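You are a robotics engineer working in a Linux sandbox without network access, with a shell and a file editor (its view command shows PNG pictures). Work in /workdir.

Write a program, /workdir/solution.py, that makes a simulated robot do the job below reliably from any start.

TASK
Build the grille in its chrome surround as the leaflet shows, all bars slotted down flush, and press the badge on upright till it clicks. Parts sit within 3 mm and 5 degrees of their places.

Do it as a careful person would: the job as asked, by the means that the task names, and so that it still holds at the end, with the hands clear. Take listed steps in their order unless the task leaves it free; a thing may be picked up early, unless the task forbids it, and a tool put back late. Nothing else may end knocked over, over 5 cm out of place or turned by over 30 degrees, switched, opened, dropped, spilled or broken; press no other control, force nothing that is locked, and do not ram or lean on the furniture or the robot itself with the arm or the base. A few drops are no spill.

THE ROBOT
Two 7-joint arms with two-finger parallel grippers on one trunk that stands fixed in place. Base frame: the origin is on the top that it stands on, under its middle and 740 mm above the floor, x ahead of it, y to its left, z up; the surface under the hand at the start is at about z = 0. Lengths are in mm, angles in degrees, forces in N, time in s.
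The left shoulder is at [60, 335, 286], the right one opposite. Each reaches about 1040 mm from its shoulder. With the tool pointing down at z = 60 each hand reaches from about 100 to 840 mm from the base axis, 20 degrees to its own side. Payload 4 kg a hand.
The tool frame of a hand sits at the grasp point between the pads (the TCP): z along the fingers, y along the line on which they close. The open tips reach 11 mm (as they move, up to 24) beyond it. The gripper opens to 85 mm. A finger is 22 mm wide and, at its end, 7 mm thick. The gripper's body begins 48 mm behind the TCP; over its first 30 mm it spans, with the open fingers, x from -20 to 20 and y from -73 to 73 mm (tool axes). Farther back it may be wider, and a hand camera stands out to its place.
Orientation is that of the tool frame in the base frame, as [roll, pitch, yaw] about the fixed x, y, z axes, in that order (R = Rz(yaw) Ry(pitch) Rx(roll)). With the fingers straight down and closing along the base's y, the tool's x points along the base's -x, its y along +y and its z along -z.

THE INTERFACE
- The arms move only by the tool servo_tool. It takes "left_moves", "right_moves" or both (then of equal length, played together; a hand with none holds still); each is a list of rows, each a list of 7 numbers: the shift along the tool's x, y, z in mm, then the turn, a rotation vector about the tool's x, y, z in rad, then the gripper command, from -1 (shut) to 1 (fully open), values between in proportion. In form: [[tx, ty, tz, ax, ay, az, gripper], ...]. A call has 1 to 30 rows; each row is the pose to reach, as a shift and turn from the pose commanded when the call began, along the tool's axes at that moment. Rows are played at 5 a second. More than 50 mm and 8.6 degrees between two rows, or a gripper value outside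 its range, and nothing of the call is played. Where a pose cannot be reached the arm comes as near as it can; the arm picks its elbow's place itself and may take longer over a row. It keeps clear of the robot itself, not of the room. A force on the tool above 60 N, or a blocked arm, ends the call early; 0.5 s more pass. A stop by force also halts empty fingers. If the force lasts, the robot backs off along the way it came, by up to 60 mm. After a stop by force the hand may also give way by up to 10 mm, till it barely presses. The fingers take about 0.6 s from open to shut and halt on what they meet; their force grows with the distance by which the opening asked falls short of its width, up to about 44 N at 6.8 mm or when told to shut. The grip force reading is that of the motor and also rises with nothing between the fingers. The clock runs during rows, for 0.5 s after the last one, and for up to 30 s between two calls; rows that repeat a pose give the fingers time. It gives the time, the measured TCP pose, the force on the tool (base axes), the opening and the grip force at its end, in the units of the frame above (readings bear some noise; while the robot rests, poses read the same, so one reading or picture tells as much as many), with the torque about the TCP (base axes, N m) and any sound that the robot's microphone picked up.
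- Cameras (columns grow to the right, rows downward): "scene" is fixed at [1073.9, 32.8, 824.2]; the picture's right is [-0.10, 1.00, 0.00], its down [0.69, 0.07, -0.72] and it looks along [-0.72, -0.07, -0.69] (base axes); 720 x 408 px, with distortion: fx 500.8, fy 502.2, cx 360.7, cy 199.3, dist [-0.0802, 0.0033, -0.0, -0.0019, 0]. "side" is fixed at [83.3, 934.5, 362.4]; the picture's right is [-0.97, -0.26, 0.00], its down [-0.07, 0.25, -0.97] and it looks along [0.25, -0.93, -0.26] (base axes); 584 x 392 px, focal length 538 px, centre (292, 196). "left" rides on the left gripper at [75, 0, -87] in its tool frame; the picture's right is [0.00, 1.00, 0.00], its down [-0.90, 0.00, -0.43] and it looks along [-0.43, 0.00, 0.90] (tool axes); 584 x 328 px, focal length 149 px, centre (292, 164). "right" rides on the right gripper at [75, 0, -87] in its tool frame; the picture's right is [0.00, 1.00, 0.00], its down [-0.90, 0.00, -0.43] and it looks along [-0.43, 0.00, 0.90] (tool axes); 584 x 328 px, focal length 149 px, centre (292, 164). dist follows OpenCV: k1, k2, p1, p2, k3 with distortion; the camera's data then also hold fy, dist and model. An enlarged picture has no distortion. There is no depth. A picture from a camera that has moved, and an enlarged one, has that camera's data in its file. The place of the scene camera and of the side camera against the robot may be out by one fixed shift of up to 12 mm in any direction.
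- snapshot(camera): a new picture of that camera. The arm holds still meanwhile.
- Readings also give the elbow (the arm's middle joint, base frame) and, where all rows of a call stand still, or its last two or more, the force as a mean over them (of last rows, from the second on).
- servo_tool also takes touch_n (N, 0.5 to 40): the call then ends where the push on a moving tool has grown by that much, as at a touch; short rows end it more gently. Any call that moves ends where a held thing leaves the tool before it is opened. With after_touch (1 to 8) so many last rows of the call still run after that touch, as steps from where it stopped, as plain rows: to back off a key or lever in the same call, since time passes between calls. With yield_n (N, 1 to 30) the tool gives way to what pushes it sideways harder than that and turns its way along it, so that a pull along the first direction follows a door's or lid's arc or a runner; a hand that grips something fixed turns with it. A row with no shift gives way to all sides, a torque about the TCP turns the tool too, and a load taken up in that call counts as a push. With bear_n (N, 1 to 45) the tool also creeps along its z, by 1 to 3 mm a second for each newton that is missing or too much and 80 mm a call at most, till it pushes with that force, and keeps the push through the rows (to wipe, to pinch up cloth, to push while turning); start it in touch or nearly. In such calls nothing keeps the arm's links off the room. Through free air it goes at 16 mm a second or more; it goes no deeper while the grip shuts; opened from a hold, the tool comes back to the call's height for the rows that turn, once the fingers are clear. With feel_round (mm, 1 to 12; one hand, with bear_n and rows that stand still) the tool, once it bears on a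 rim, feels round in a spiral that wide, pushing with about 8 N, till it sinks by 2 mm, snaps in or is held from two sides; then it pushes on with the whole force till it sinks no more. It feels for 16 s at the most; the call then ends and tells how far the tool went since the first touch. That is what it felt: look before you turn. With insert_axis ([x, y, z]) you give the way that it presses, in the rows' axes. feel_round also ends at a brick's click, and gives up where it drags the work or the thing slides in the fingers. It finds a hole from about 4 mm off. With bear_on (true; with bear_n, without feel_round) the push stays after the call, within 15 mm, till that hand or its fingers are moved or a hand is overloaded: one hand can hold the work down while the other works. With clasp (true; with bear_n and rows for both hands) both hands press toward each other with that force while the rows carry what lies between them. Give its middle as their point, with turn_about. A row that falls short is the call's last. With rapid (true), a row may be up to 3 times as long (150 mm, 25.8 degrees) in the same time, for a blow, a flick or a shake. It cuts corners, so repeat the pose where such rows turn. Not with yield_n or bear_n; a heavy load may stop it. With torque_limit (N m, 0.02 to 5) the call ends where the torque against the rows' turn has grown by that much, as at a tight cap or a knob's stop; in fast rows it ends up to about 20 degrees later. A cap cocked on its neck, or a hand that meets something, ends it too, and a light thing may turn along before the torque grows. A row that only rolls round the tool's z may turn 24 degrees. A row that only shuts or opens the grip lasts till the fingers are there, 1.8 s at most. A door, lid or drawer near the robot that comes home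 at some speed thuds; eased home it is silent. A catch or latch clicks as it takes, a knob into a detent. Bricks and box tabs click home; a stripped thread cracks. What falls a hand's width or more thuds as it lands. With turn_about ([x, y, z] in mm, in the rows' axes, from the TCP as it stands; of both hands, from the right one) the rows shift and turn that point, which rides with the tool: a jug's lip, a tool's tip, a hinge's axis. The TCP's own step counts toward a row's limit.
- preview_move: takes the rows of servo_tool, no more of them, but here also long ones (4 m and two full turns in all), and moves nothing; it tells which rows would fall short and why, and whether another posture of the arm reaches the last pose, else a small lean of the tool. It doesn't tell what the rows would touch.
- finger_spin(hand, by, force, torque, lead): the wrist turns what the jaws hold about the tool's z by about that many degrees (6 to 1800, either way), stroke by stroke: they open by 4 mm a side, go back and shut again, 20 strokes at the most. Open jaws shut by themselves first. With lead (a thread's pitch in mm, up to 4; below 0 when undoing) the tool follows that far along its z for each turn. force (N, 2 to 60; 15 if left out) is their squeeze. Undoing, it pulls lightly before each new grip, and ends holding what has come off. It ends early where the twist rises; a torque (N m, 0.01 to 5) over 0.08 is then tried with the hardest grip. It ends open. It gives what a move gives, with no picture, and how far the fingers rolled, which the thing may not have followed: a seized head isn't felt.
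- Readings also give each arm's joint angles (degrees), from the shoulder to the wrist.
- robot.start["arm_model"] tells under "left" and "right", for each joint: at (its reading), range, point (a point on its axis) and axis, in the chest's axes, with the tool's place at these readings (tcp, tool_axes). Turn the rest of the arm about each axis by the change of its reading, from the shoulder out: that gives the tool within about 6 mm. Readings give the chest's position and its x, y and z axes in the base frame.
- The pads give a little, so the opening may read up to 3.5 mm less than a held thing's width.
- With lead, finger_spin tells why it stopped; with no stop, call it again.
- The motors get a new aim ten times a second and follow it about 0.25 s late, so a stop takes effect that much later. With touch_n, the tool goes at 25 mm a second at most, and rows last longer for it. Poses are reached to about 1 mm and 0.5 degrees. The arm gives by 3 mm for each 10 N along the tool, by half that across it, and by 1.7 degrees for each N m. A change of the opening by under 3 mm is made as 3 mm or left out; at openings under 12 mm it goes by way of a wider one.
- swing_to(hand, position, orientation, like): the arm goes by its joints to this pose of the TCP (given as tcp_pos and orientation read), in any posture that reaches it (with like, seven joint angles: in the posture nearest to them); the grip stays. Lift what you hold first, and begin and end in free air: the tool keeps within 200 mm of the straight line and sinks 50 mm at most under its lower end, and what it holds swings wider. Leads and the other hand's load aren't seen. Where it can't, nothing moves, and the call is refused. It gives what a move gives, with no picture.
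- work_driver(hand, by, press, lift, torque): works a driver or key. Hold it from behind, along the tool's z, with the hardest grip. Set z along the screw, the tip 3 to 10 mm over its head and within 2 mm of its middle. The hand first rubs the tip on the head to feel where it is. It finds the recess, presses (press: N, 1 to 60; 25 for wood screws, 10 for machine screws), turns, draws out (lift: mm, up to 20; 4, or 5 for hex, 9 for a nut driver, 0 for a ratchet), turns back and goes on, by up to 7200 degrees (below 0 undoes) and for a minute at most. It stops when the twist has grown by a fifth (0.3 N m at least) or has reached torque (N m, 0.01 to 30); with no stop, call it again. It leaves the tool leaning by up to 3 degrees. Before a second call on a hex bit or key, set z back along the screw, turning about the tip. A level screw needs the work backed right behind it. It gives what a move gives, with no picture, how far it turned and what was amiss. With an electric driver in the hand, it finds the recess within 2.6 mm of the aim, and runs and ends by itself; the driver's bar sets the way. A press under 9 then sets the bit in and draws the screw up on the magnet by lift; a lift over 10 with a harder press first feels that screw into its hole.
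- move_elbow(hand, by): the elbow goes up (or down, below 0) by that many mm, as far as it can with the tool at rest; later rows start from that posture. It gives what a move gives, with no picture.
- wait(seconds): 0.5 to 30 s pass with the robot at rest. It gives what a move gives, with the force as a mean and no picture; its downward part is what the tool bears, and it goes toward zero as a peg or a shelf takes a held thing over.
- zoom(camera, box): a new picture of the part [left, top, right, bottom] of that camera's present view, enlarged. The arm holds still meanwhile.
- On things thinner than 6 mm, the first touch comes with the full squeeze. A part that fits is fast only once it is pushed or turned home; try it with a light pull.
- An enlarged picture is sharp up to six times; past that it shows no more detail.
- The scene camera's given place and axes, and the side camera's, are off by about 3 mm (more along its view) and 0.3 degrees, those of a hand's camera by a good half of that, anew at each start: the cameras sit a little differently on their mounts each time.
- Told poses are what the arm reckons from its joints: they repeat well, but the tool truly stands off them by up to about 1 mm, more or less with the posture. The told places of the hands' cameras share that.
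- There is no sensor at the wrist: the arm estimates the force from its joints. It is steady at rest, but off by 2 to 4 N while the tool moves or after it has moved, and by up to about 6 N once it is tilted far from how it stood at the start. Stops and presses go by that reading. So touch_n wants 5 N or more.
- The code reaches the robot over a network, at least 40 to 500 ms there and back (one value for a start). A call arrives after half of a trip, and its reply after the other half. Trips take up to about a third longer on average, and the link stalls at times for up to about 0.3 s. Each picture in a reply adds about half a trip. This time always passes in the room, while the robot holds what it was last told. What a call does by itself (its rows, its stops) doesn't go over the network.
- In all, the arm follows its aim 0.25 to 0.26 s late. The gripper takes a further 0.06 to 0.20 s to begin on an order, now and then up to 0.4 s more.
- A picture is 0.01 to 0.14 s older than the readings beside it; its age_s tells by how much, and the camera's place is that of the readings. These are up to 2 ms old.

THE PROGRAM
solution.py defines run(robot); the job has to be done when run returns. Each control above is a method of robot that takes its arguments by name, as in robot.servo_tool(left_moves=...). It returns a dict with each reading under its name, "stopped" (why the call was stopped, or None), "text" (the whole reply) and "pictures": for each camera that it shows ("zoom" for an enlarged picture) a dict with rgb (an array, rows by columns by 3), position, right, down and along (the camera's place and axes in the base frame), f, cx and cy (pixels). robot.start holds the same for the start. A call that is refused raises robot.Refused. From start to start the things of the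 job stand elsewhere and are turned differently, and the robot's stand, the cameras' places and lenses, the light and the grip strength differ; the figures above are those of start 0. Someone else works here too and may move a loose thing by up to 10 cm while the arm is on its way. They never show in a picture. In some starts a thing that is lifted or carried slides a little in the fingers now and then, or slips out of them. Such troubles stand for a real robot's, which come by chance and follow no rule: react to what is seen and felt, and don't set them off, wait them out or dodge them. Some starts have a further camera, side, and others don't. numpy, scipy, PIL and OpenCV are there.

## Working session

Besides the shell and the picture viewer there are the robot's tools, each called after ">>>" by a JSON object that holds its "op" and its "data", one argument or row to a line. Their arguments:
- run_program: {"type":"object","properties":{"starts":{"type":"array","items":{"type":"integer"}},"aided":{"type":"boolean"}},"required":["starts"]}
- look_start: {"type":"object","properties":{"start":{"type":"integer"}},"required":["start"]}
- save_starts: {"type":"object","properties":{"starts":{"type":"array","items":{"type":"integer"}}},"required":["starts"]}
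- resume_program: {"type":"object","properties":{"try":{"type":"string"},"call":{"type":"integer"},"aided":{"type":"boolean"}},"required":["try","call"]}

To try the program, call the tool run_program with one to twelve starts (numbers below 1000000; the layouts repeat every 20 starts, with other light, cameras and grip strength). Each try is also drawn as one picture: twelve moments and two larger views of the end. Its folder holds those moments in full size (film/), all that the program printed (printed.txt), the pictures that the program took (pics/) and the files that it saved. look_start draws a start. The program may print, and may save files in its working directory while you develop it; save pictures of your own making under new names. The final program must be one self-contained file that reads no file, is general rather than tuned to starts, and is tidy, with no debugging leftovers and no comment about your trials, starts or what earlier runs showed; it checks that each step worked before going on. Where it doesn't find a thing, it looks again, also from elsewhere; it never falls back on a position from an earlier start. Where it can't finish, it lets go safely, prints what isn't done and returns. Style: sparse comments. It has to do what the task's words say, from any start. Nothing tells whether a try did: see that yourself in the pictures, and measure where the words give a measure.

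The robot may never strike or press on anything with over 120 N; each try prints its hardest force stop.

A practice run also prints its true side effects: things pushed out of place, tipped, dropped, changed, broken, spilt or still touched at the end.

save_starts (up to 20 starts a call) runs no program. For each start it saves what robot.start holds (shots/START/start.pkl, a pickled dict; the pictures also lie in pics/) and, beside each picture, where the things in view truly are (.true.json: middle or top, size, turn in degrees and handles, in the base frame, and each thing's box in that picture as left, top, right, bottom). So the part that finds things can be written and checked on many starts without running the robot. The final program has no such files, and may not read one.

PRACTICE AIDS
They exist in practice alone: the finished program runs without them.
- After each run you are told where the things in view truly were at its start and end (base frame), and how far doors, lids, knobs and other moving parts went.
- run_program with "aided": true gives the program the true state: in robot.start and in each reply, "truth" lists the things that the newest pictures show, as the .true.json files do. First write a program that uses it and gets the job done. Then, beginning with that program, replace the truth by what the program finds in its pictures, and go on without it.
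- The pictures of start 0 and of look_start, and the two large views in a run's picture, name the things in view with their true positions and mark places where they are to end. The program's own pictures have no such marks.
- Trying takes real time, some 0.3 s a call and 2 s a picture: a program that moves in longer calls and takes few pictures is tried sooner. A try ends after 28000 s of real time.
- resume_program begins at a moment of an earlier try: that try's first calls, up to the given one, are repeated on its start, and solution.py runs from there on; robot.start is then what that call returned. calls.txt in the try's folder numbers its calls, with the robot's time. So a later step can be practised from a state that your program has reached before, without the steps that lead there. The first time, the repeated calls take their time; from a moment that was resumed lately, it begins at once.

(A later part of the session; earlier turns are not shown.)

>>> {"op": "run_program", "data": {
  "starts": [0,3,4,7,9,12,14,18],
  "aided": true
}}

```text
start 0: the program ran to its end; ended at 783 s after 383 calls; force stops 0; side effects: none; picture: runs/011_start0/film.png
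truly, at the start (base frame, mm): long grille bar middle [461.0, -306.0, 20.0], turned 0.0 degrees; long grille bar middle [461.0, -339.0, 20.0], turned 0.0 degrees; long grille bar middle [461.0, -372.0, 20.0], turned 0.0 degrees; long grille bar middle [461.0, -405.0, 20.0], turned 0.0 degrees; grille cross bar middle [257.0, 369.0, 20.0], turned -20.0 degrees; grille cross bar middle [246.0, 338.0, 20.0], turned -20.0 degrees; grille cross bar middle [234.0, 307.0, 20.0], turned -20.0 degrees; grille cross bar middle [223.0, 276.0, 20.0], turned -20.0 degrees; grille cross bar middle [522.0, 347.0, 20.0], turned 12.0 degrees; grille cross bar middle [528.0, 315.0, 20.0], turned 12.0 degrees; grille cross bar middle [535.0, 282.0, 20.0], turned 12.0 degrees; grille cross bar middle [542.0, 250.0, 20.0], turned 12.0 degrees; grille badge middle [497.0, 109.0, 11.0], turned -145.0 degrees; drilled block middle [505.0, -170.0, 9.0], turned -90.0 degrees; slotted block middle [461.0, -355.0, 9.0], turned 0.0 degrees; grille leaflet middle [646.0, -3.0, 133.0], turned -89.0 degrees
truly, at the end (base frame, mm): long grille bar middle [281.0, 1.0, 28.0], turned 90.0 degrees; long grille bar middle [460.0, -349.0, 20.0], turned 0.0 degrees; long grille bar middle [461.0, -372.0, 20.0], turned 0.0 degrees; long grille bar middle [353.0, 0.0, 28.0], turned 90.0 degrees; grille cross bar middle [260.0, 358.0, 30.0], turned -19.0 degrees; grille cross bar middle [246.0, 338.0, 20.0], turned -20.0 degrees; grille cross bar middle [335.0, 22.0, 28.0], turned 0.0 degrees; grille cross bar middle [335.0, 110.0, 28.0], turned 0.0 degrees; grille cross bar middle [517.0, 340.0, 30.0], turned 11.0 degrees; grille cross bar middle [336.0, -22.0, 28.0], turned 0.0 degrees; grille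 cross bar middle [335.0, 153.0, 28.0], turned 0.0 degrees; grille cross bar middle [336.0, -66.0, 28.0], turned 0.0 degrees; grille badge middle [497.0, 109.0, 11.0], turned -145.0 degrees; slotted block middle [240.0, 323.0, 9.0], turned -20.0 degrees; slotted block middle [532.0, 299.0, 9.0], turned 12.0 degrees; slotted block middle [461.0, -355.0, 9.0], turned 0.0 degrees

start 3: the program ran to its end; ended at 590 s after 321 calls; force stops 0; side effects: none; picture: runs/011_start3/film.png
truly, at the start (base frame, mm): long grille bar middle [532.0, -434.0, 20.0], turned 10.0 degrees; long grille bar middle [538.0, -466.0, 20.0], turned 10.0 degrees; long grille bar middle [544.0, -499.0, 20.0], turned 10.0 degrees; long grille bar middle [550.0, -531.0, 20.0], turned 10.0 degrees; grille cross bar middle [223.0, 222.0, 20.0], turned -6.0 degrees; grille cross bar middle [220.0, 189.0, 20.0], turned -6.0 degrees; grille cross bar middle [216.0, 156.0, 20.0], turned -6.0 degrees; grille cross bar middle [213.0, 123.0, 20.0], turned -6.0 degrees; grille cross bar middle [370.0, 289.0, 20.0], turned 0.0 degrees; grille cross bar middle [369.0, 256.0, 20.0], turned 0.0 degrees; grille cross bar middle [369.0, 223.0, 20.0], turned 0.0 degrees; grille cross bar middle [369.0, 190.0, 20.0], turned 0.0 degrees; grille badge middle [464.0, -279.0, 10.0], turned 114.0 degrees; grille leaflet middle [647.0, -136.0, 133.0], turned -91.0 degrees; slotted block middle [541.0, -482.0, 9.0], turned 10.0 degrees; drilled block middle [505.0, -320.0, 9.0], turned -90.0 degrees
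truly, at the end (base frame, mm): long grille bar middle [400.0, -435.0, 12.0], turned 10.0 degrees; long grille bar middle [317.0, -151.0, 28.0], turned 90.0 degrees; long grille bar middle [389.0, -150.0, 28.0], turned 90.0 degrees; long grille bar middle [353.0, -151.0, 28.0], turned 90.0 degrees; grille cross bar middle [335.0, -217.0, 28.0], turned 0.0 degrees; grille cross bar middle [335.0, 4.0, 28.0], turned 0.0 degrees; grille cross bar middle [335.0, -129.0, 28.0], turned 0.0 degrees; grille cross bar middle [251.0, 91.0, 2.0], turned -2.0 degrees; grille cross bar middle [335.0, -261.0, 28.0], turned 0.0 degrees; grille cross bar middle [366.0, 236.0, 20.0], turned 0.0 degrees; grille cross bar middle [369.0, 222.0, 20.0], turned 0.0 degrees; grille cross bar middle [335.0, -85.0, 28.0], turned 0.0 degrees; grille badge middle [464.0, -279.0, 10.0], turned 114.0 degrees; slotted block middle [541.0, -483.0, 9.0], turned 10.0 degrees; drilled block middle [505.0, -320.0, 9.0], turned -90.0 degrees; grille leaflet middle [647.0, -136.0, 133.0], turned -91.0 degrees

start 4: the program ran to its end; ended at 643 s after 279 calls; force stops 0; side effects: none; picture: runs/011_start4/film.png
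truly, at the start (base frame, mm): long grille bar middle [368.0, -329.0, 20.0], turned 22.0 degrees; long grille bar middle [380.0, -360.0, 20.0], turned 22.0 degrees; long grille bar middle [392.0, -390.0, 20.0], turned 22.0 degrees; long grille bar middle [405.0, -421.0, 20.0], turned 22.0 degrees; grille cross bar middle [227.0, 392.0, 20.0], turned 27.0 degrees; grille cross bar middle [242.0, 363.0, 20.0], turned 27.0 degrees; grille cross bar middle [257.0, 334.0, 20.0], turned 27.0 degrees; grille cross bar middle [272.0, 304.0, 20.0], turned 27.0 degrees; grille cross bar middle [505.0, 407.0, 20.0], turned -29.0 degrees; grille cross bar middle [489.0, 378.0, 20.0], turned -29.0 degrees; grille cross bar middle [472.0, 349.0, 20.0], turned -29.0 degrees; grille cross bar middle [456.0, 321.0, 20.0], turned -29.0 degrees; grille badge middle [474.0, -114.0, 10.0], turned 48.0 degrees; drilled block middle [506.0, -134.0, 9.0], turned -96.0 degrees; grille leaflet middle [655.0, -19.0, 133.0], turned -88.0 degrees; slotted block middle [386.0, -375.0, 9.0], turned 22.0 degrees
truly, at the end (base frame, mm): long grille bar middle [355.0, -294.0, 2.0], turned 27.0 degrees; long grille bar middle [317.0, 0.0, 28.0], turned 90.0 degrees; long grille bar middle [389.0, -1.0, 28.0], turned 90.0 degrees; long grille bar middle [353.0, 0.0, 28.0], turned 90.0 degrees; grille cross bar middle [335.0, 66.0, 28.0], turned 0.0 degrees; grille cross bar middle [335.0, 154.0, 28.0], turned 0.0 degrees; grille cross bar middle [335.0, 22.0, 28.0], turned 0.0 degrees; grille cross bar middle [266.0, 320.0, 20.0], turned 28.0 degrees; grille cross bar middle [335.0, -110.0, 28.0], turned 0.0 degrees; grille cross bar middle [436.0, 244.0, 2.0], turned -18.0 degrees; grille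 cross bar middle [460.0, 176.0, 10.0], turned -45.0 degrees; grille cross bar middle [446.0, 278.0, 2.0], turned -17.0 degrees; grille badge middle [474.0, -114.0, 10.0], turned 48.0 degrees; slotted block middle [480.0, 364.0, 9.0], turned -29.0 degrees; grille leaflet middle [655.0, -19.0, 133.0], turned -88.0 degrees; slotted block middle [250.0, 347.0, 9.0], turned 27.0 degrees

start 7: the program ran to its end; ended at 589 s after 281 calls; force stops 0; side effects: none; picture: runs/011_start7/film.png
truly, at the start (base frame, mm): long grille bar middle [420.0, -358.0, 20.0], turned 6.0 degrees; long grille bar middle [424.0, -391.0, 20.0], turned 6.0 degrees; long grille bar middle [427.0, -424.0, 20.0], turned 6.0 degrees; long grille bar middle [431.0, -457.0, 20.0], turned 6.0 degrees; grille cross bar middle [275.0, 275.0, 20.0], turned 16.0 degrees; grille cross bar middle [284.0, 243.0, 20.0], turned 16.0 degrees; grille cross bar middle [293.0, 211.0, 20.0], turned 16.0 degrees; grille cross bar middle [302.0, 180.0, 20.0], turned 16.0 degrees; grille cross bar middle [510.0, 302.0, 20.0], turned 24.0 degrees; grille cross bar middle [524.0, 271.0, 20.0], turned 24.0 degrees; grille cross bar middle [538.0, 241.0, 20.0], turned 24.0 degrees; grille cross bar middle [551.0, 211.0, 20.0], turned 24.0 degrees; grille badge middle [510.0, 42.0, 11.0], turned 77.0 degrees; drilled block middle [505.0, -270.0, 9.0], turned -90.0 degrees; grille leaflet middle [657.0, -112.0, 133.0], turned -89.0 degrees; slotted block middle [425.0, -407.0, 9.0], turned 6.0 degrees
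truly, at the end (base frame, mm): long grille bar middle [281.0, -101.0, 28.0], turned 90.0 degrees; long grille bar middle [317.0, -101.0, 28.0], turned 90.0 degrees; long grille bar middle [389.0, -101.0, 28.0], turned 90.0 degrees; long grille bar middle [404.0, -457.0, 30.0], turned 15.0 degrees; grille cross bar middle [335.0, -34.0, 28.0], turned 0.0 degrees; grille cross bar middle [326.0, 84.0, 44.0], turned 4.0 degrees; grille cross bar middle [301.0, 155.0, 12.0], turned 14.0 degrees; grille cross bar middle [335.0, 10.0, 28.0], turned 0.0 degrees; grille cross bar middle [336.0, -211.0, 28.0], turned 0.0 degrees; grille cross bar middle [335.0, -122.0, 28.0], turned 0.0 degrees; grille cross bar middle [535.0, 241.0, 20.0], turned 24.0 degrees; grille cross bar middle [493.0, 163.0, 2.0], turned 7.0 degrees; grille badge middle [510.0, 42.0, 11.0], turned 77.0 degrees; slotted block middle [531.0, 257.0, 9.0], turned 24.0 degrees; slotted block middle [288.0, 228.0, 9.0], turned 16.0 degrees; slotted block middle [425.0, -407.0, 9.0], turned 6.0 degrees

start 9: the program ran to its end; ended at 507 s after 278 calls; force stops 0; side effects: none; picture: runs/011_start9/film.png
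truly, at the start (base frame, mm): long grille bar middle [381.0, -368.0, 20.0], turned 15.0 degrees; long grille bar middle [390.0, -400.0, 20.0], turned 15.0 degrees; long grille bar middle [398.0, -432.0, 20.0], turned 15.0 degrees; long grille bar middle [406.0, -464.0, 20.0], turned 15.0 degrees; grille cross bar middle [275.0, 323.0, 20.0], turned -6.0 degrees; grille cross bar middle [271.0, 290.0, 20.0], turned -6.0 degrees; grille cross bar middle [268.0, 257.0, 20.0], turned -6.0 degrees; grille cross bar middle [264.0, 224.0, 20.0], turned -6.0 degrees; grille cross bar middle [441.0, 348.0, 20.0], turned 31.0 degrees; grille cross bar middle [458.0, 319.0, 20.0], turned 31.0 degrees; grille cross bar middle [475.0, 291.0, 20.0], turned 31.0 degrees; grille cross bar middle [492.0, 263.0, 20.0], turned 31.0 degrees; grille badge middle [318.0, -291.0, 10.0], turned 27.0 degrees; drilled block middle [455.0, -220.0, 9.0], turned -90.0 degrees; slotted block middle [394.0, -416.0, 9.0], turned 15.0 degrees; grille leaflet middle [599.0, -37.0, 133.0], turned -91.0 degrees
truly, at the end (base frame, mm): long grille bar middle [360.0, -367.0, 30.0], turned 14.0 degrees; long grille bar middle [267.0, -50.0, 28.0], turned 90.0 degrees; long grille bar middle [358.0, -311.0, 12.0], turned 33.0 degrees; long grille bar middle [303.0, -50.0, 28.0], turned 90.0 degrees; grille cross bar middle [285.0, 16.0, 28.0], turned 0.0 degrees; grille cross bar middle [285.0, 105.0, 28.0], turned 0.0 degrees; grille cross bar middle [285.0, -28.0, 28.0], turned 0.0 degrees; grille cross bar middle [272.0, 63.0, 42.0], turned -9.0 degrees; grille cross bar middle [285.0, -160.0, 28.0], turned 0.0 degrees; grille cross bar middle [393.0, 200.0, 2.0], turned 9.0 degrees; grille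 cross bar middle [472.0, 290.0, 20.0], turned 31.0 degrees; grille cross bar middle [285.0, -116.0, 28.0], turned 0.0 degrees; grille badge middle [322.0, -292.0, 10.0], turned 38.0 degrees; slotted block middle [467.0, 305.0, 9.0], turned 31.0 degrees; slotted block middle [270.0, 273.0, 9.0], turned -6.0 degrees; slotted block middle [394.0, -416.0, 9.0], turned 14.0 degrees

start 12: the program ran to its end; ended at 703 s after 357 calls; force stops 0; side effects: none; picture: runs/011_start12/film.png
truly, at the start (base frame, mm): long grille bar middle [359.0, -356.0, 20.0], turned 0.0 degrees; long grille bar middle [360.0, -389.0, 20.0], turned 0.0 degrees; long grille bar middle [360.0, -422.0, 20.0], turned 0.0 degrees; long grille bar middle [360.0, -455.0, 20.0], turned 0.0 degrees; grille cross bar middle [309.0, 312.0, 20.0], turned -5.0 degrees; grille cross bar middle [306.0, 279.0, 20.0], turned -5.0 degrees; grille cross bar middle [304.0, 246.0, 20.0], turned -5.0 degrees; grille cross bar middle [301.0, 213.0, 20.0], turned -5.0 degrees; grille cross bar middle [515.0, 321.0, 20.0], turned -29.0 degrees; grille cross bar middle [499.0, 292.0, 20.0], turned -29.0 degrees; grille cross bar middle [483.0, 264.0, 20.0], turned -29.0 degrees; grille cross bar middle [468.0, 235.0, 20.0], turned -29.0 degrees; grille badge middle [517.0, -512.0, 11.0], turned -167.0 degrees; slotted block middle [360.0, -406.0, 9.0], turned 0.0 degrees; drilled block middle [505.0, -270.0, 9.0], turned -90.0 degrees; grille leaflet middle [654.0, -100.0, 133.0], turned -90.0 degrees
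truly, at the end (base frame, mm): long grille bar middle [334.0, -282.0, 44.0], turned 24.0 degrees; long grille bar middle [317.0, -100.0, 28.0], turned 90.0 degrees; long grille bar middle [389.0, -101.0, 28.0], turned 90.0 degrees; long grille bar middle [353.0, -100.0, 28.0], turned 90.0 degrees; grille cross bar middle [335.0, -34.0, 28.0], turned 0.0 degrees; grille cross bar middle [335.0, 54.0, 28.0], turned 0.0 degrees; grille cross bar middle [335.0, -78.0, 28.0], turned 0.0 degrees; grille cross bar middle [313.0, 159.0, 2.0], turned -2.0 degrees; grille cross bar middle [336.0, -211.0, 28.0], turned 0.0 degrees; grille cross bar middle [479.0, 243.0, 20.0], turned -29.0 degrees; grille cross bar middle [483.0, 263.0, 20.0], turned -29.0 degrees; grille cross bar middle [467.0, 234.0, 20.0], turned -29.0 degrees; grille badge middle [517.0, -512.0, 11.0], turned -167.0 degrees; drilled block middle [505.0, -270.0, 9.0], turned -90.0 degrees; slotted block middle [360.0, -406.0, 9.0], turned 0.0 degrees; slotted block middle [491.0, 278.0, 9.0], turned -29.0 degrees

start 14: the program ran to its end; ended at 499 s after 285 calls; force stops 0; side effects: none; picture: runs/011_start14/film.png
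truly, at the start (base frame, mm): long grille bar middle [324.0, -342.0, 20.0], turned 8.0 degrees; long grille bar middle [328.0, -375.0, 20.0], turned 8.0 degrees; long grille bar middle [333.0, -408.0, 20.0], turned 8.0 degrees; long grille bar middle [337.0, -440.0, 20.0], turned 8.0 degrees; grille cross bar middle [232.0, 361.0, 20.0], turned 1.0 degrees; grille cross bar middle [232.0, 328.0, 20.0], turned 1.0 degrees; grille cross bar middle [232.0, 295.0, 20.0], turned 1.0 degrees; grille cross bar middle [233.0, 262.0, 20.0], turned 1.0 degrees; grille cross bar middle [446.0, 406.0, 20.0], turned 29.0 degrees; grille cross bar middle [462.0, 377.0, 20.0], turned 29.0 degrees; grille cross bar middle [478.0, 349.0, 20.0], turned 29.0 degrees; grille cross bar middle [494.0, 320.0, 20.0], turned 29.0 degrees; grille badge middle [510.0, 143.0, 11.0], turned -153.0 degrees; drilled block middle [505.0, -170.0, 9.0], turned -90.0 degrees; grille leaflet middle [654.0, 0.0, 133.0], turned -90.0 degrees; slotted block middle [470.0, 363.0, 9.0], turned 29.0 degrees
truly, at the end (base frame, mm): long grille bar middle [281.0, 0.0, 28.0], turned 90.0 degrees; long grille bar middle [317.0, 0.0, 28.0], turned 90.0 degrees; long grille bar middle [344.0, -326.0, 22.0], turned 25.0 degrees; long grille bar middle [331.0, -293.0, 2.0], turned 19.0 degrees; grille cross bar middle [335.0, 66.0, 28.0], turned 0.0 degrees; grille cross bar middle [287.0, 240.0, 10.0], turned 41.0 degrees; grille cross bar middle [233.0, 291.0, 30.0], turned 1.0 degrees; grille cross bar middle [335.0, 110.0, 28.0], turned 0.0 degrees; grille cross bar middle [336.0, -111.0, 28.0], turned 0.0 degrees; grille cross bar middle [336.0, -23.0, 28.0], turned 0.0 degrees; grille cross bar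 middle [443.0, 259.0, 5.0], turned 10.0 degrees; grille cross bar middle [465.0, 260.0, 2.0], turned 17.0 degrees; grille badge middle [510.0, 143.0, 11.0], turned -153.0 degrees; slotted block middle [470.0, 363.0, 9.0], turned 29.0 degrees; slotted block middle [232.0, 311.0, 9.0], turned 1.0 degrees; grille leaflet middle [654.0, 0.0, 133.0], turned -90.0 degrees

start 18: the program ran to its end; ended at 600 s after 336 calls; force stops 0; side effects: none; picture: runs/011_start18/film.png
truly, at the start (base frame, mm): long grille bar middle [285.0, -394.0, 20.0], turned 17.0 degrees; long grille bar middle [295.0, -425.0, 20.0], turned 17.0 degrees; long grille bar middle [304.0, -457.0, 20.0], turned 17.0 degrees; long grille bar middle [314.0, -488.0, 20.0], turned 17.0 degrees; grille cross bar middle [336.0, 274.0, 20.0], turned 5.0 degrees; grille cross bar middle [338.0, 241.0, 20.0], turned 5.0 degrees; grille cross bar middle [341.0, 208.0, 20.0], turned 5.0 degrees; grille cross bar middle [343.0, 175.0, 20.0], turned 5.0 degrees; grille cross bar middle [493.0, 318.0, 20.0], turned 25.0 degrees; grille cross bar middle [506.0, 288.0, 20.0], turned 25.0 degrees; grille cross bar middle [520.0, 258.0, 20.0], turned 25.0 degrees; grille cross bar middle [534.0, 228.0, 20.0], turned 25.0 degrees; grille badge middle [462.0, -209.0, 10.0], turned 88.0 degrees; slotted block middle [300.0, -441.0, 9.0], turned 17.0 degrees; drilled block middle [505.0, -270.0, 9.0], turned -90.0 degrees; grille leaflet middle [663.0, -95.0, 133.0], turned -89.0 degrees
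truly, at the end (base frame, mm): long grille bar middle [281.0, -100.0, 28.0], turned 90.0 degrees; long grille bar middle [317.0, -100.0, 28.0], turned 90.0 degrees; long grille bar middle [389.0, -100.0, 28.0], turned 90.0 degrees; long grille bar middle [323.0, -513.0, 2.0], turned 17.0 degrees; grille cross bar middle [335.0, -35.0, 28.0], turned 0.0 degrees; grille cross bar middle [325.0, 150.0, 12.0], turned 2.0 degrees; grille cross bar middle [340.0, 196.0, 30.0], turned 4.0 degrees; grille cross bar middle [343.0, 175.0, 20.0], turned 5.0 degrees; grille cross bar middle [335.0, 9.0, 28.0], turned 0.0 degrees; grille cross bar middle [335.0, -123.0, 28.0], turned 0.0 degrees; grille cross bar middle [517.0, 177.0, 2.0], turned 17.0 degrees; grille cross bar middle [522.0, 200.0, 12.0], turned 24.0 degrees; grille badge middle [462.0, -209.0, 10.0], turned 88.0 degrees; slotted block middle [514.0, 272.0, 9.0], turned 25.0 degrees; slotted block middle [340.0, 224.0, 9.0], turned 5.0 degrees; slotted block middle [299.0, -440.0, 9.0], turned 17.0 degrees
```

```bash
cd /workdir; wc -l dev/*.py; cat dev/core.py
```

```text
   47 dev/base.py
  204 dev/core.py
   48 dev/debug.py
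   17 dev/e1.py
   74 dev/e2.py
   21 dev/e3.py
   36 dev/e4.py
  273 dev/job.py
   13 dev/lib.py
   13 dev/m.py
   17 dev/mont.py
    9 dev/pic.py
  387 dev/see.py
   17 dev/t1.py
   16 dev/t10.py
    5 dev/t11.py
    8 dev/t12.py
   18 dev/t2.py
   59 dev/t3.py
    8 dev/t4.py
   14 dev/t5.py
   15 dev/t6.py
    8 dev/t7.py
   15 dev/t8.py
   17 dev/t9.py
   35 dev/vis.py
 1394 total
import cv2
import numpy as np
from scipy import ndimage
from scipy.optimize import least_squares
from scipy.spatial.transform import Rotation

X, Y, Z = np.eye(3)
DOWN = np.diag([-1.0, 1.0, -1.0])

# The hand: camera mount in the tool frame, and lengths along the tool.
MOUNT = np.array([75.3, 0.0, -87.1])
MOUNT_AXES = np.array([[0, 1, 0], [-0.9026, 0, -0.4305], [-0.4305, 0, 0.9026]])
TIP = 24.0
WRIST = 309.5
OPEN = 85.0
UPPER_ARM, FOREARM = 421.0, 314.0
REACH = (256.0, 715.0)


def turn(axis, degrees):
    return Rotation.from_rotvec(np.radians(degrees) * np.asarray(axis, float)).as_matrix()


def heading(degrees):
    return np.array([np.cos(np.radians(degrees)), np.sin(np.radians(degrees)), 0.0])


def bearing(v):
    return float(np.degrees(np.arctan2(v[1], v[0])))


def wrap(degrees, period=360.0):
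    return (degrees + period / 2) % period - period / 2


def unit(v):
    return v / max(np.linalg.norm(v), 1e-9)


def angle_about(axis, a, b):
    return float(np.degrees(np.arctan2(np.cross(a, b) @ axis, a @ b - (a @ axis) * (b @ axis))))


def at_height(p, z):
    return np.array([p[0], p[1], z], float)


def attitude(yaw, pitch=0.0):
    """Tool axes: fingers down, the camera on the side opposite to yaw; pitch tips them toward it."""
    return turn(Z, yaw) @ turn(Y, pitch) @ DOWN


def yaw_of(axes):
    return bearing(axes[:, 1]) - 90


class View:
    """A picture with its camera; trim corrects the camera's place (mm) and axes (degrees)."""

    def __init__(self, picture, trim=np.zeros(6)):
        self.picture = picture
        self.rgb = picture["rgb"]
        axes = np.array([picture["right"], picture["down"], picture["along"]], float)
        self.position = np.asarray(picture["position"], float) + trim[:3] @ axes
        self.axes = Rotation.from_rotvec(np.radians(trim[3:])).as_matrix().T @ axes
        self.f = picture["f"]
        self.centre = np.array([picture["cx"], picture["cy"]])

    def project(self, points):
        v = (np.asarray(points, float) - self.position) @ self.axes.T
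        return self.centre + self.f * v[..., :2] / np.maximum(v[..., 2:], 1e-3)

    def ray(self, pixel):
        v = np.append((np.asarray(pixel) - self.centre) / self.f, 1.0) @ self.axes
        return v / np.linalg.norm(v)

    def shows(self, points, margin=1.0):
        uv = self.project(points)
        size = np.array(self.rgb.shape[1::-1])
        return np.all((uv > margin) & (uv < size - margin), axis=-1)

    def sample(self, points):
        uv = (self.project(points) - 0.5).astype(np.float32)
        return cv2.remap(self.rgb.astype(np.float32), uv[..., 0], uv[..., 1], cv2.INTER_LINEAR,
                         borderMode=cv2.BORDER_REPLICATE)


def grid(origin, axis_a, a, axis_b, b):
    """Points of a plane; a runs along the columns, b down the rows."""
    return origin + np.asarray(a)[None, :, None] * axis_a + np.asarray(b)[:, None, None] * axis_b


class Arm:
    """One arm. Rows count from the commanded pose, so that pose is tracked beside the measured one."""

    def __init__(self, robot, name):
        self.robot, self.name = robot, name
        self.side = 1 if name == "left" else -1
        start = robot.start
        self.shoulder = np.array(start["chest position"]) + start["arm_model"][name]["point"][1]
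        self.camera = start["pictures"][name]
        self.trim = np.zeros(6)
        self.opening = OPEN
        self.read(start)
        self.aim, self.aim_axes, self.doubt = self.p, self.R, 1.0

    def read(self, reply):
        self.reply = reply
        self.p = np.array(reply[self.name + "_tcp_pos"], float)
        self.R = Rotation.from_euler("xyz", reply[self.name + "_orientation"], degrees=True).as_matrix()
        self.force = np.array(reply[self.name + "_contact_force"], float)
        self.width = reply[self.name + "_grip_width"]
        self.joints = np.array(reply[self.name + "_joint angles"], float)

    def posture(self, p, R):
        """The joint angles for a tool pose with the elbow at its highest; None if out of reach."""
        wrist = np.asarray(p) - WRIST * R[:, 2] - self.shoulder
        d, out = np.linalg.norm(wrist), unit(at_height(wrist, 0))
        if not REACH[0] < d < REACH[1]:
            return None
        rise = np.arcsin(wrist[2] / d)
        upper, lower = (np.arccos((d * d + a * a - b * b) / (2 * d * a))
                        for a, b in ((UPPER_ARM, FOREARM), (FOREARM, UPPER_ARM)))
        forearm = out * np.cos(rise - lower) + Z * np.sin(rise - lower)
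        hinge = unit(np.cross(forearm, R[:, 2]))
        return np.array([-self.side * bearing(out), 90 - np.degrees(rise + upper), 0, np.degrees(upper + lower),
                         self.side * angle_about(forearm, np.cross(Z, out), hinge),
                         angle_about(hinge, forearm, R[:, 2]), self.side * angle_about(R[:, 2], -hinge, R[:, 1])])

    def twist(self, p, R):
        """How far the camera is turned from facing away from the shoulder."""
        return wrap(yaw_of(R) - bearing(p - WRIST * R[:, 2] - self.shoulder) - 180)

    def reaches(self, p, R):
        joints = self.posture(p, R)
        return joints is not None and abs(joints[5]) < 108 and abs(self.twist(p, R)) < 150

    def course(self, start, goal, shares):
        """Poses on the straight way between two poses, turning so that the last joint stays in range."""
        (p0, R0), (p1, R1) = start, goal
        yaws = [bearing(p - WRIST * R[:, 2] - self.shoulder) + 180 + self.twist(p, R) for p, R in (start, goal)]
        tilt0, tilt1 = turn(Z, -yaws[0]) @ R0, turn(Z, -yaws[1]) @ R1
        lean = Rotation.from_matrix(tilt1 @ tilt0.T).as_rotvec()
        t = np.asarray(shares, float)[:, None]
        turns = Rotation.from_rotvec(np.radians(yaws[0] + t * (yaws[1] - yaws[0])) * Z) * Rotation.from_rotvec(t * lean)
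        return p0 + t * (p1 - p0), turns.as_matrix() @ tilt0

    def play(self, places, axes, free=True, **options):
        """Play poses in one call. free: nothing loads the tool at their end."""
        rows = np.column_stack([(places - self.aim) @ self.aim_axes, Rotation.from_matrix(self.aim_axes.T @ axes).as_rotvec(),
                                np.full(len(places), 2 * self.opening / OPEN - 1)])
        self.read(self.robot.servo_tool(**{self.name + "_moves": rows.tolist()}, **options))
        stopped, p, R = self.reply["stopped"], places[-1], axes[-1]
        slip = Rotation.from_matrix(self.R @ R.T).as_rotvec()
        if stopped and "row's line" in stopped:
            way = unit(p - self.aim)
            self.aim, self.doubt = self.aim + way * ((self.p - self.aim) @ way), 9.0
        elif stopped or np.linalg.norm(self.p - p) > 15 or np.linalg.norm(slip) > 0.1:
            self.aim, self.aim_axes, self.doubt = self.p, self.R, 9.0
            stopped = stopped or "the arm fell short"
        else:
            self.doubt += 0.05 + (0.003 * np.linalg.norm(p - self.aim)) ** 2
            gain = self.doubt / (self.doubt + 0.25) if free else 0.0
            self.aim = p + gain * (self.p - p)
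            self.aim_axes = Rotation.from_rotvec(0.7 * gain * slip).as_matrix() @ R
            self.doubt *= 1 - gain
        return stopped

    def move(self, p, R=None, step=40.0, **options):
        """Go straight to a pose in rows of at most step. Gives the reason of a stop, if any."""
        ends = (self.aim, self.aim_axes), (np.asarray(p, float), self.aim_axes if R is None else R)
        axes = self.course(*ends, np.linspace(0, 1, 9))[1]
        swing = np.degrees(Rotation.from_matrix(axes[1:] @ axes[:-1].transpose(0, 2, 1)).magnitude().sum())
        n = int(np.ceil(max(np.linalg.norm(p - self.aim) / step, swing / min(7.5, step / 4 + 1), 1)))
        speeds = np.ones(n) if step < 8 else np.r_[0.3, 0.7, np.ones(n - 1), 0.5, 0.15, 0]
        shares = np.cumsum(speeds) / speeds.sum()
        for part in np.array_split(shares, int(np.ceil(max(len(shares) / 30, swing / 120)))):
            stopped = self.play(*self.course(*ends, part), **options)
            if stopped:
                return stopped
        return None

    def swing(self, p, R):
        """Go by the joints into the elbow-up posture of a pose."""
        self.read(self.robot.swing_to(hand=self.name, position=np.asarray(p, float).tolist(),
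                                      orientation=Rotation.from_matrix(R).as_euler("xyz", degrees=True).tolist(),
                                      like=self.posture(p, R).tolist()))
        self.aim, self.aim_axes, self.doubt = self.p, self.R, 1.0

    def grip(self, opening):
        self.opening = opening
        return self.play(np.array([self.aim] * 2), np.array([self.aim_axes] * 2), free=False)

    def look(self, points, limit=6.0):
        """An enlarged picture that holds these points, as far as the camera sees them."""
        v = (((np.reshape(points, (-1, 3)) - self.p) @ self.R) - MOUNT) @ MOUNT_AXES.T
        size = np.array(self.camera["rgb"].shape[1::-1], float)
        uv = [self.camera["cx"], self.camera["cy"]] + self.camera["f"] * v[:, :2] / np.maximum(v[:, 2:], 1.0)
        uv = np.clip(uv, 0, size)
        low, high = uv.min(0), uv.max(0)
        half = size / 2 * np.clip(((high - low) / size).max(), 1 / limit, 1)
        middle = np.clip((low + high) / 2, half, size - half)
        box = [float(v) for v in np.r_[middle - half, middle + half]]
        return View(self.robot.zoom(camera=self.name, box=box)["pictures"]["zoom"], self.trim)
```

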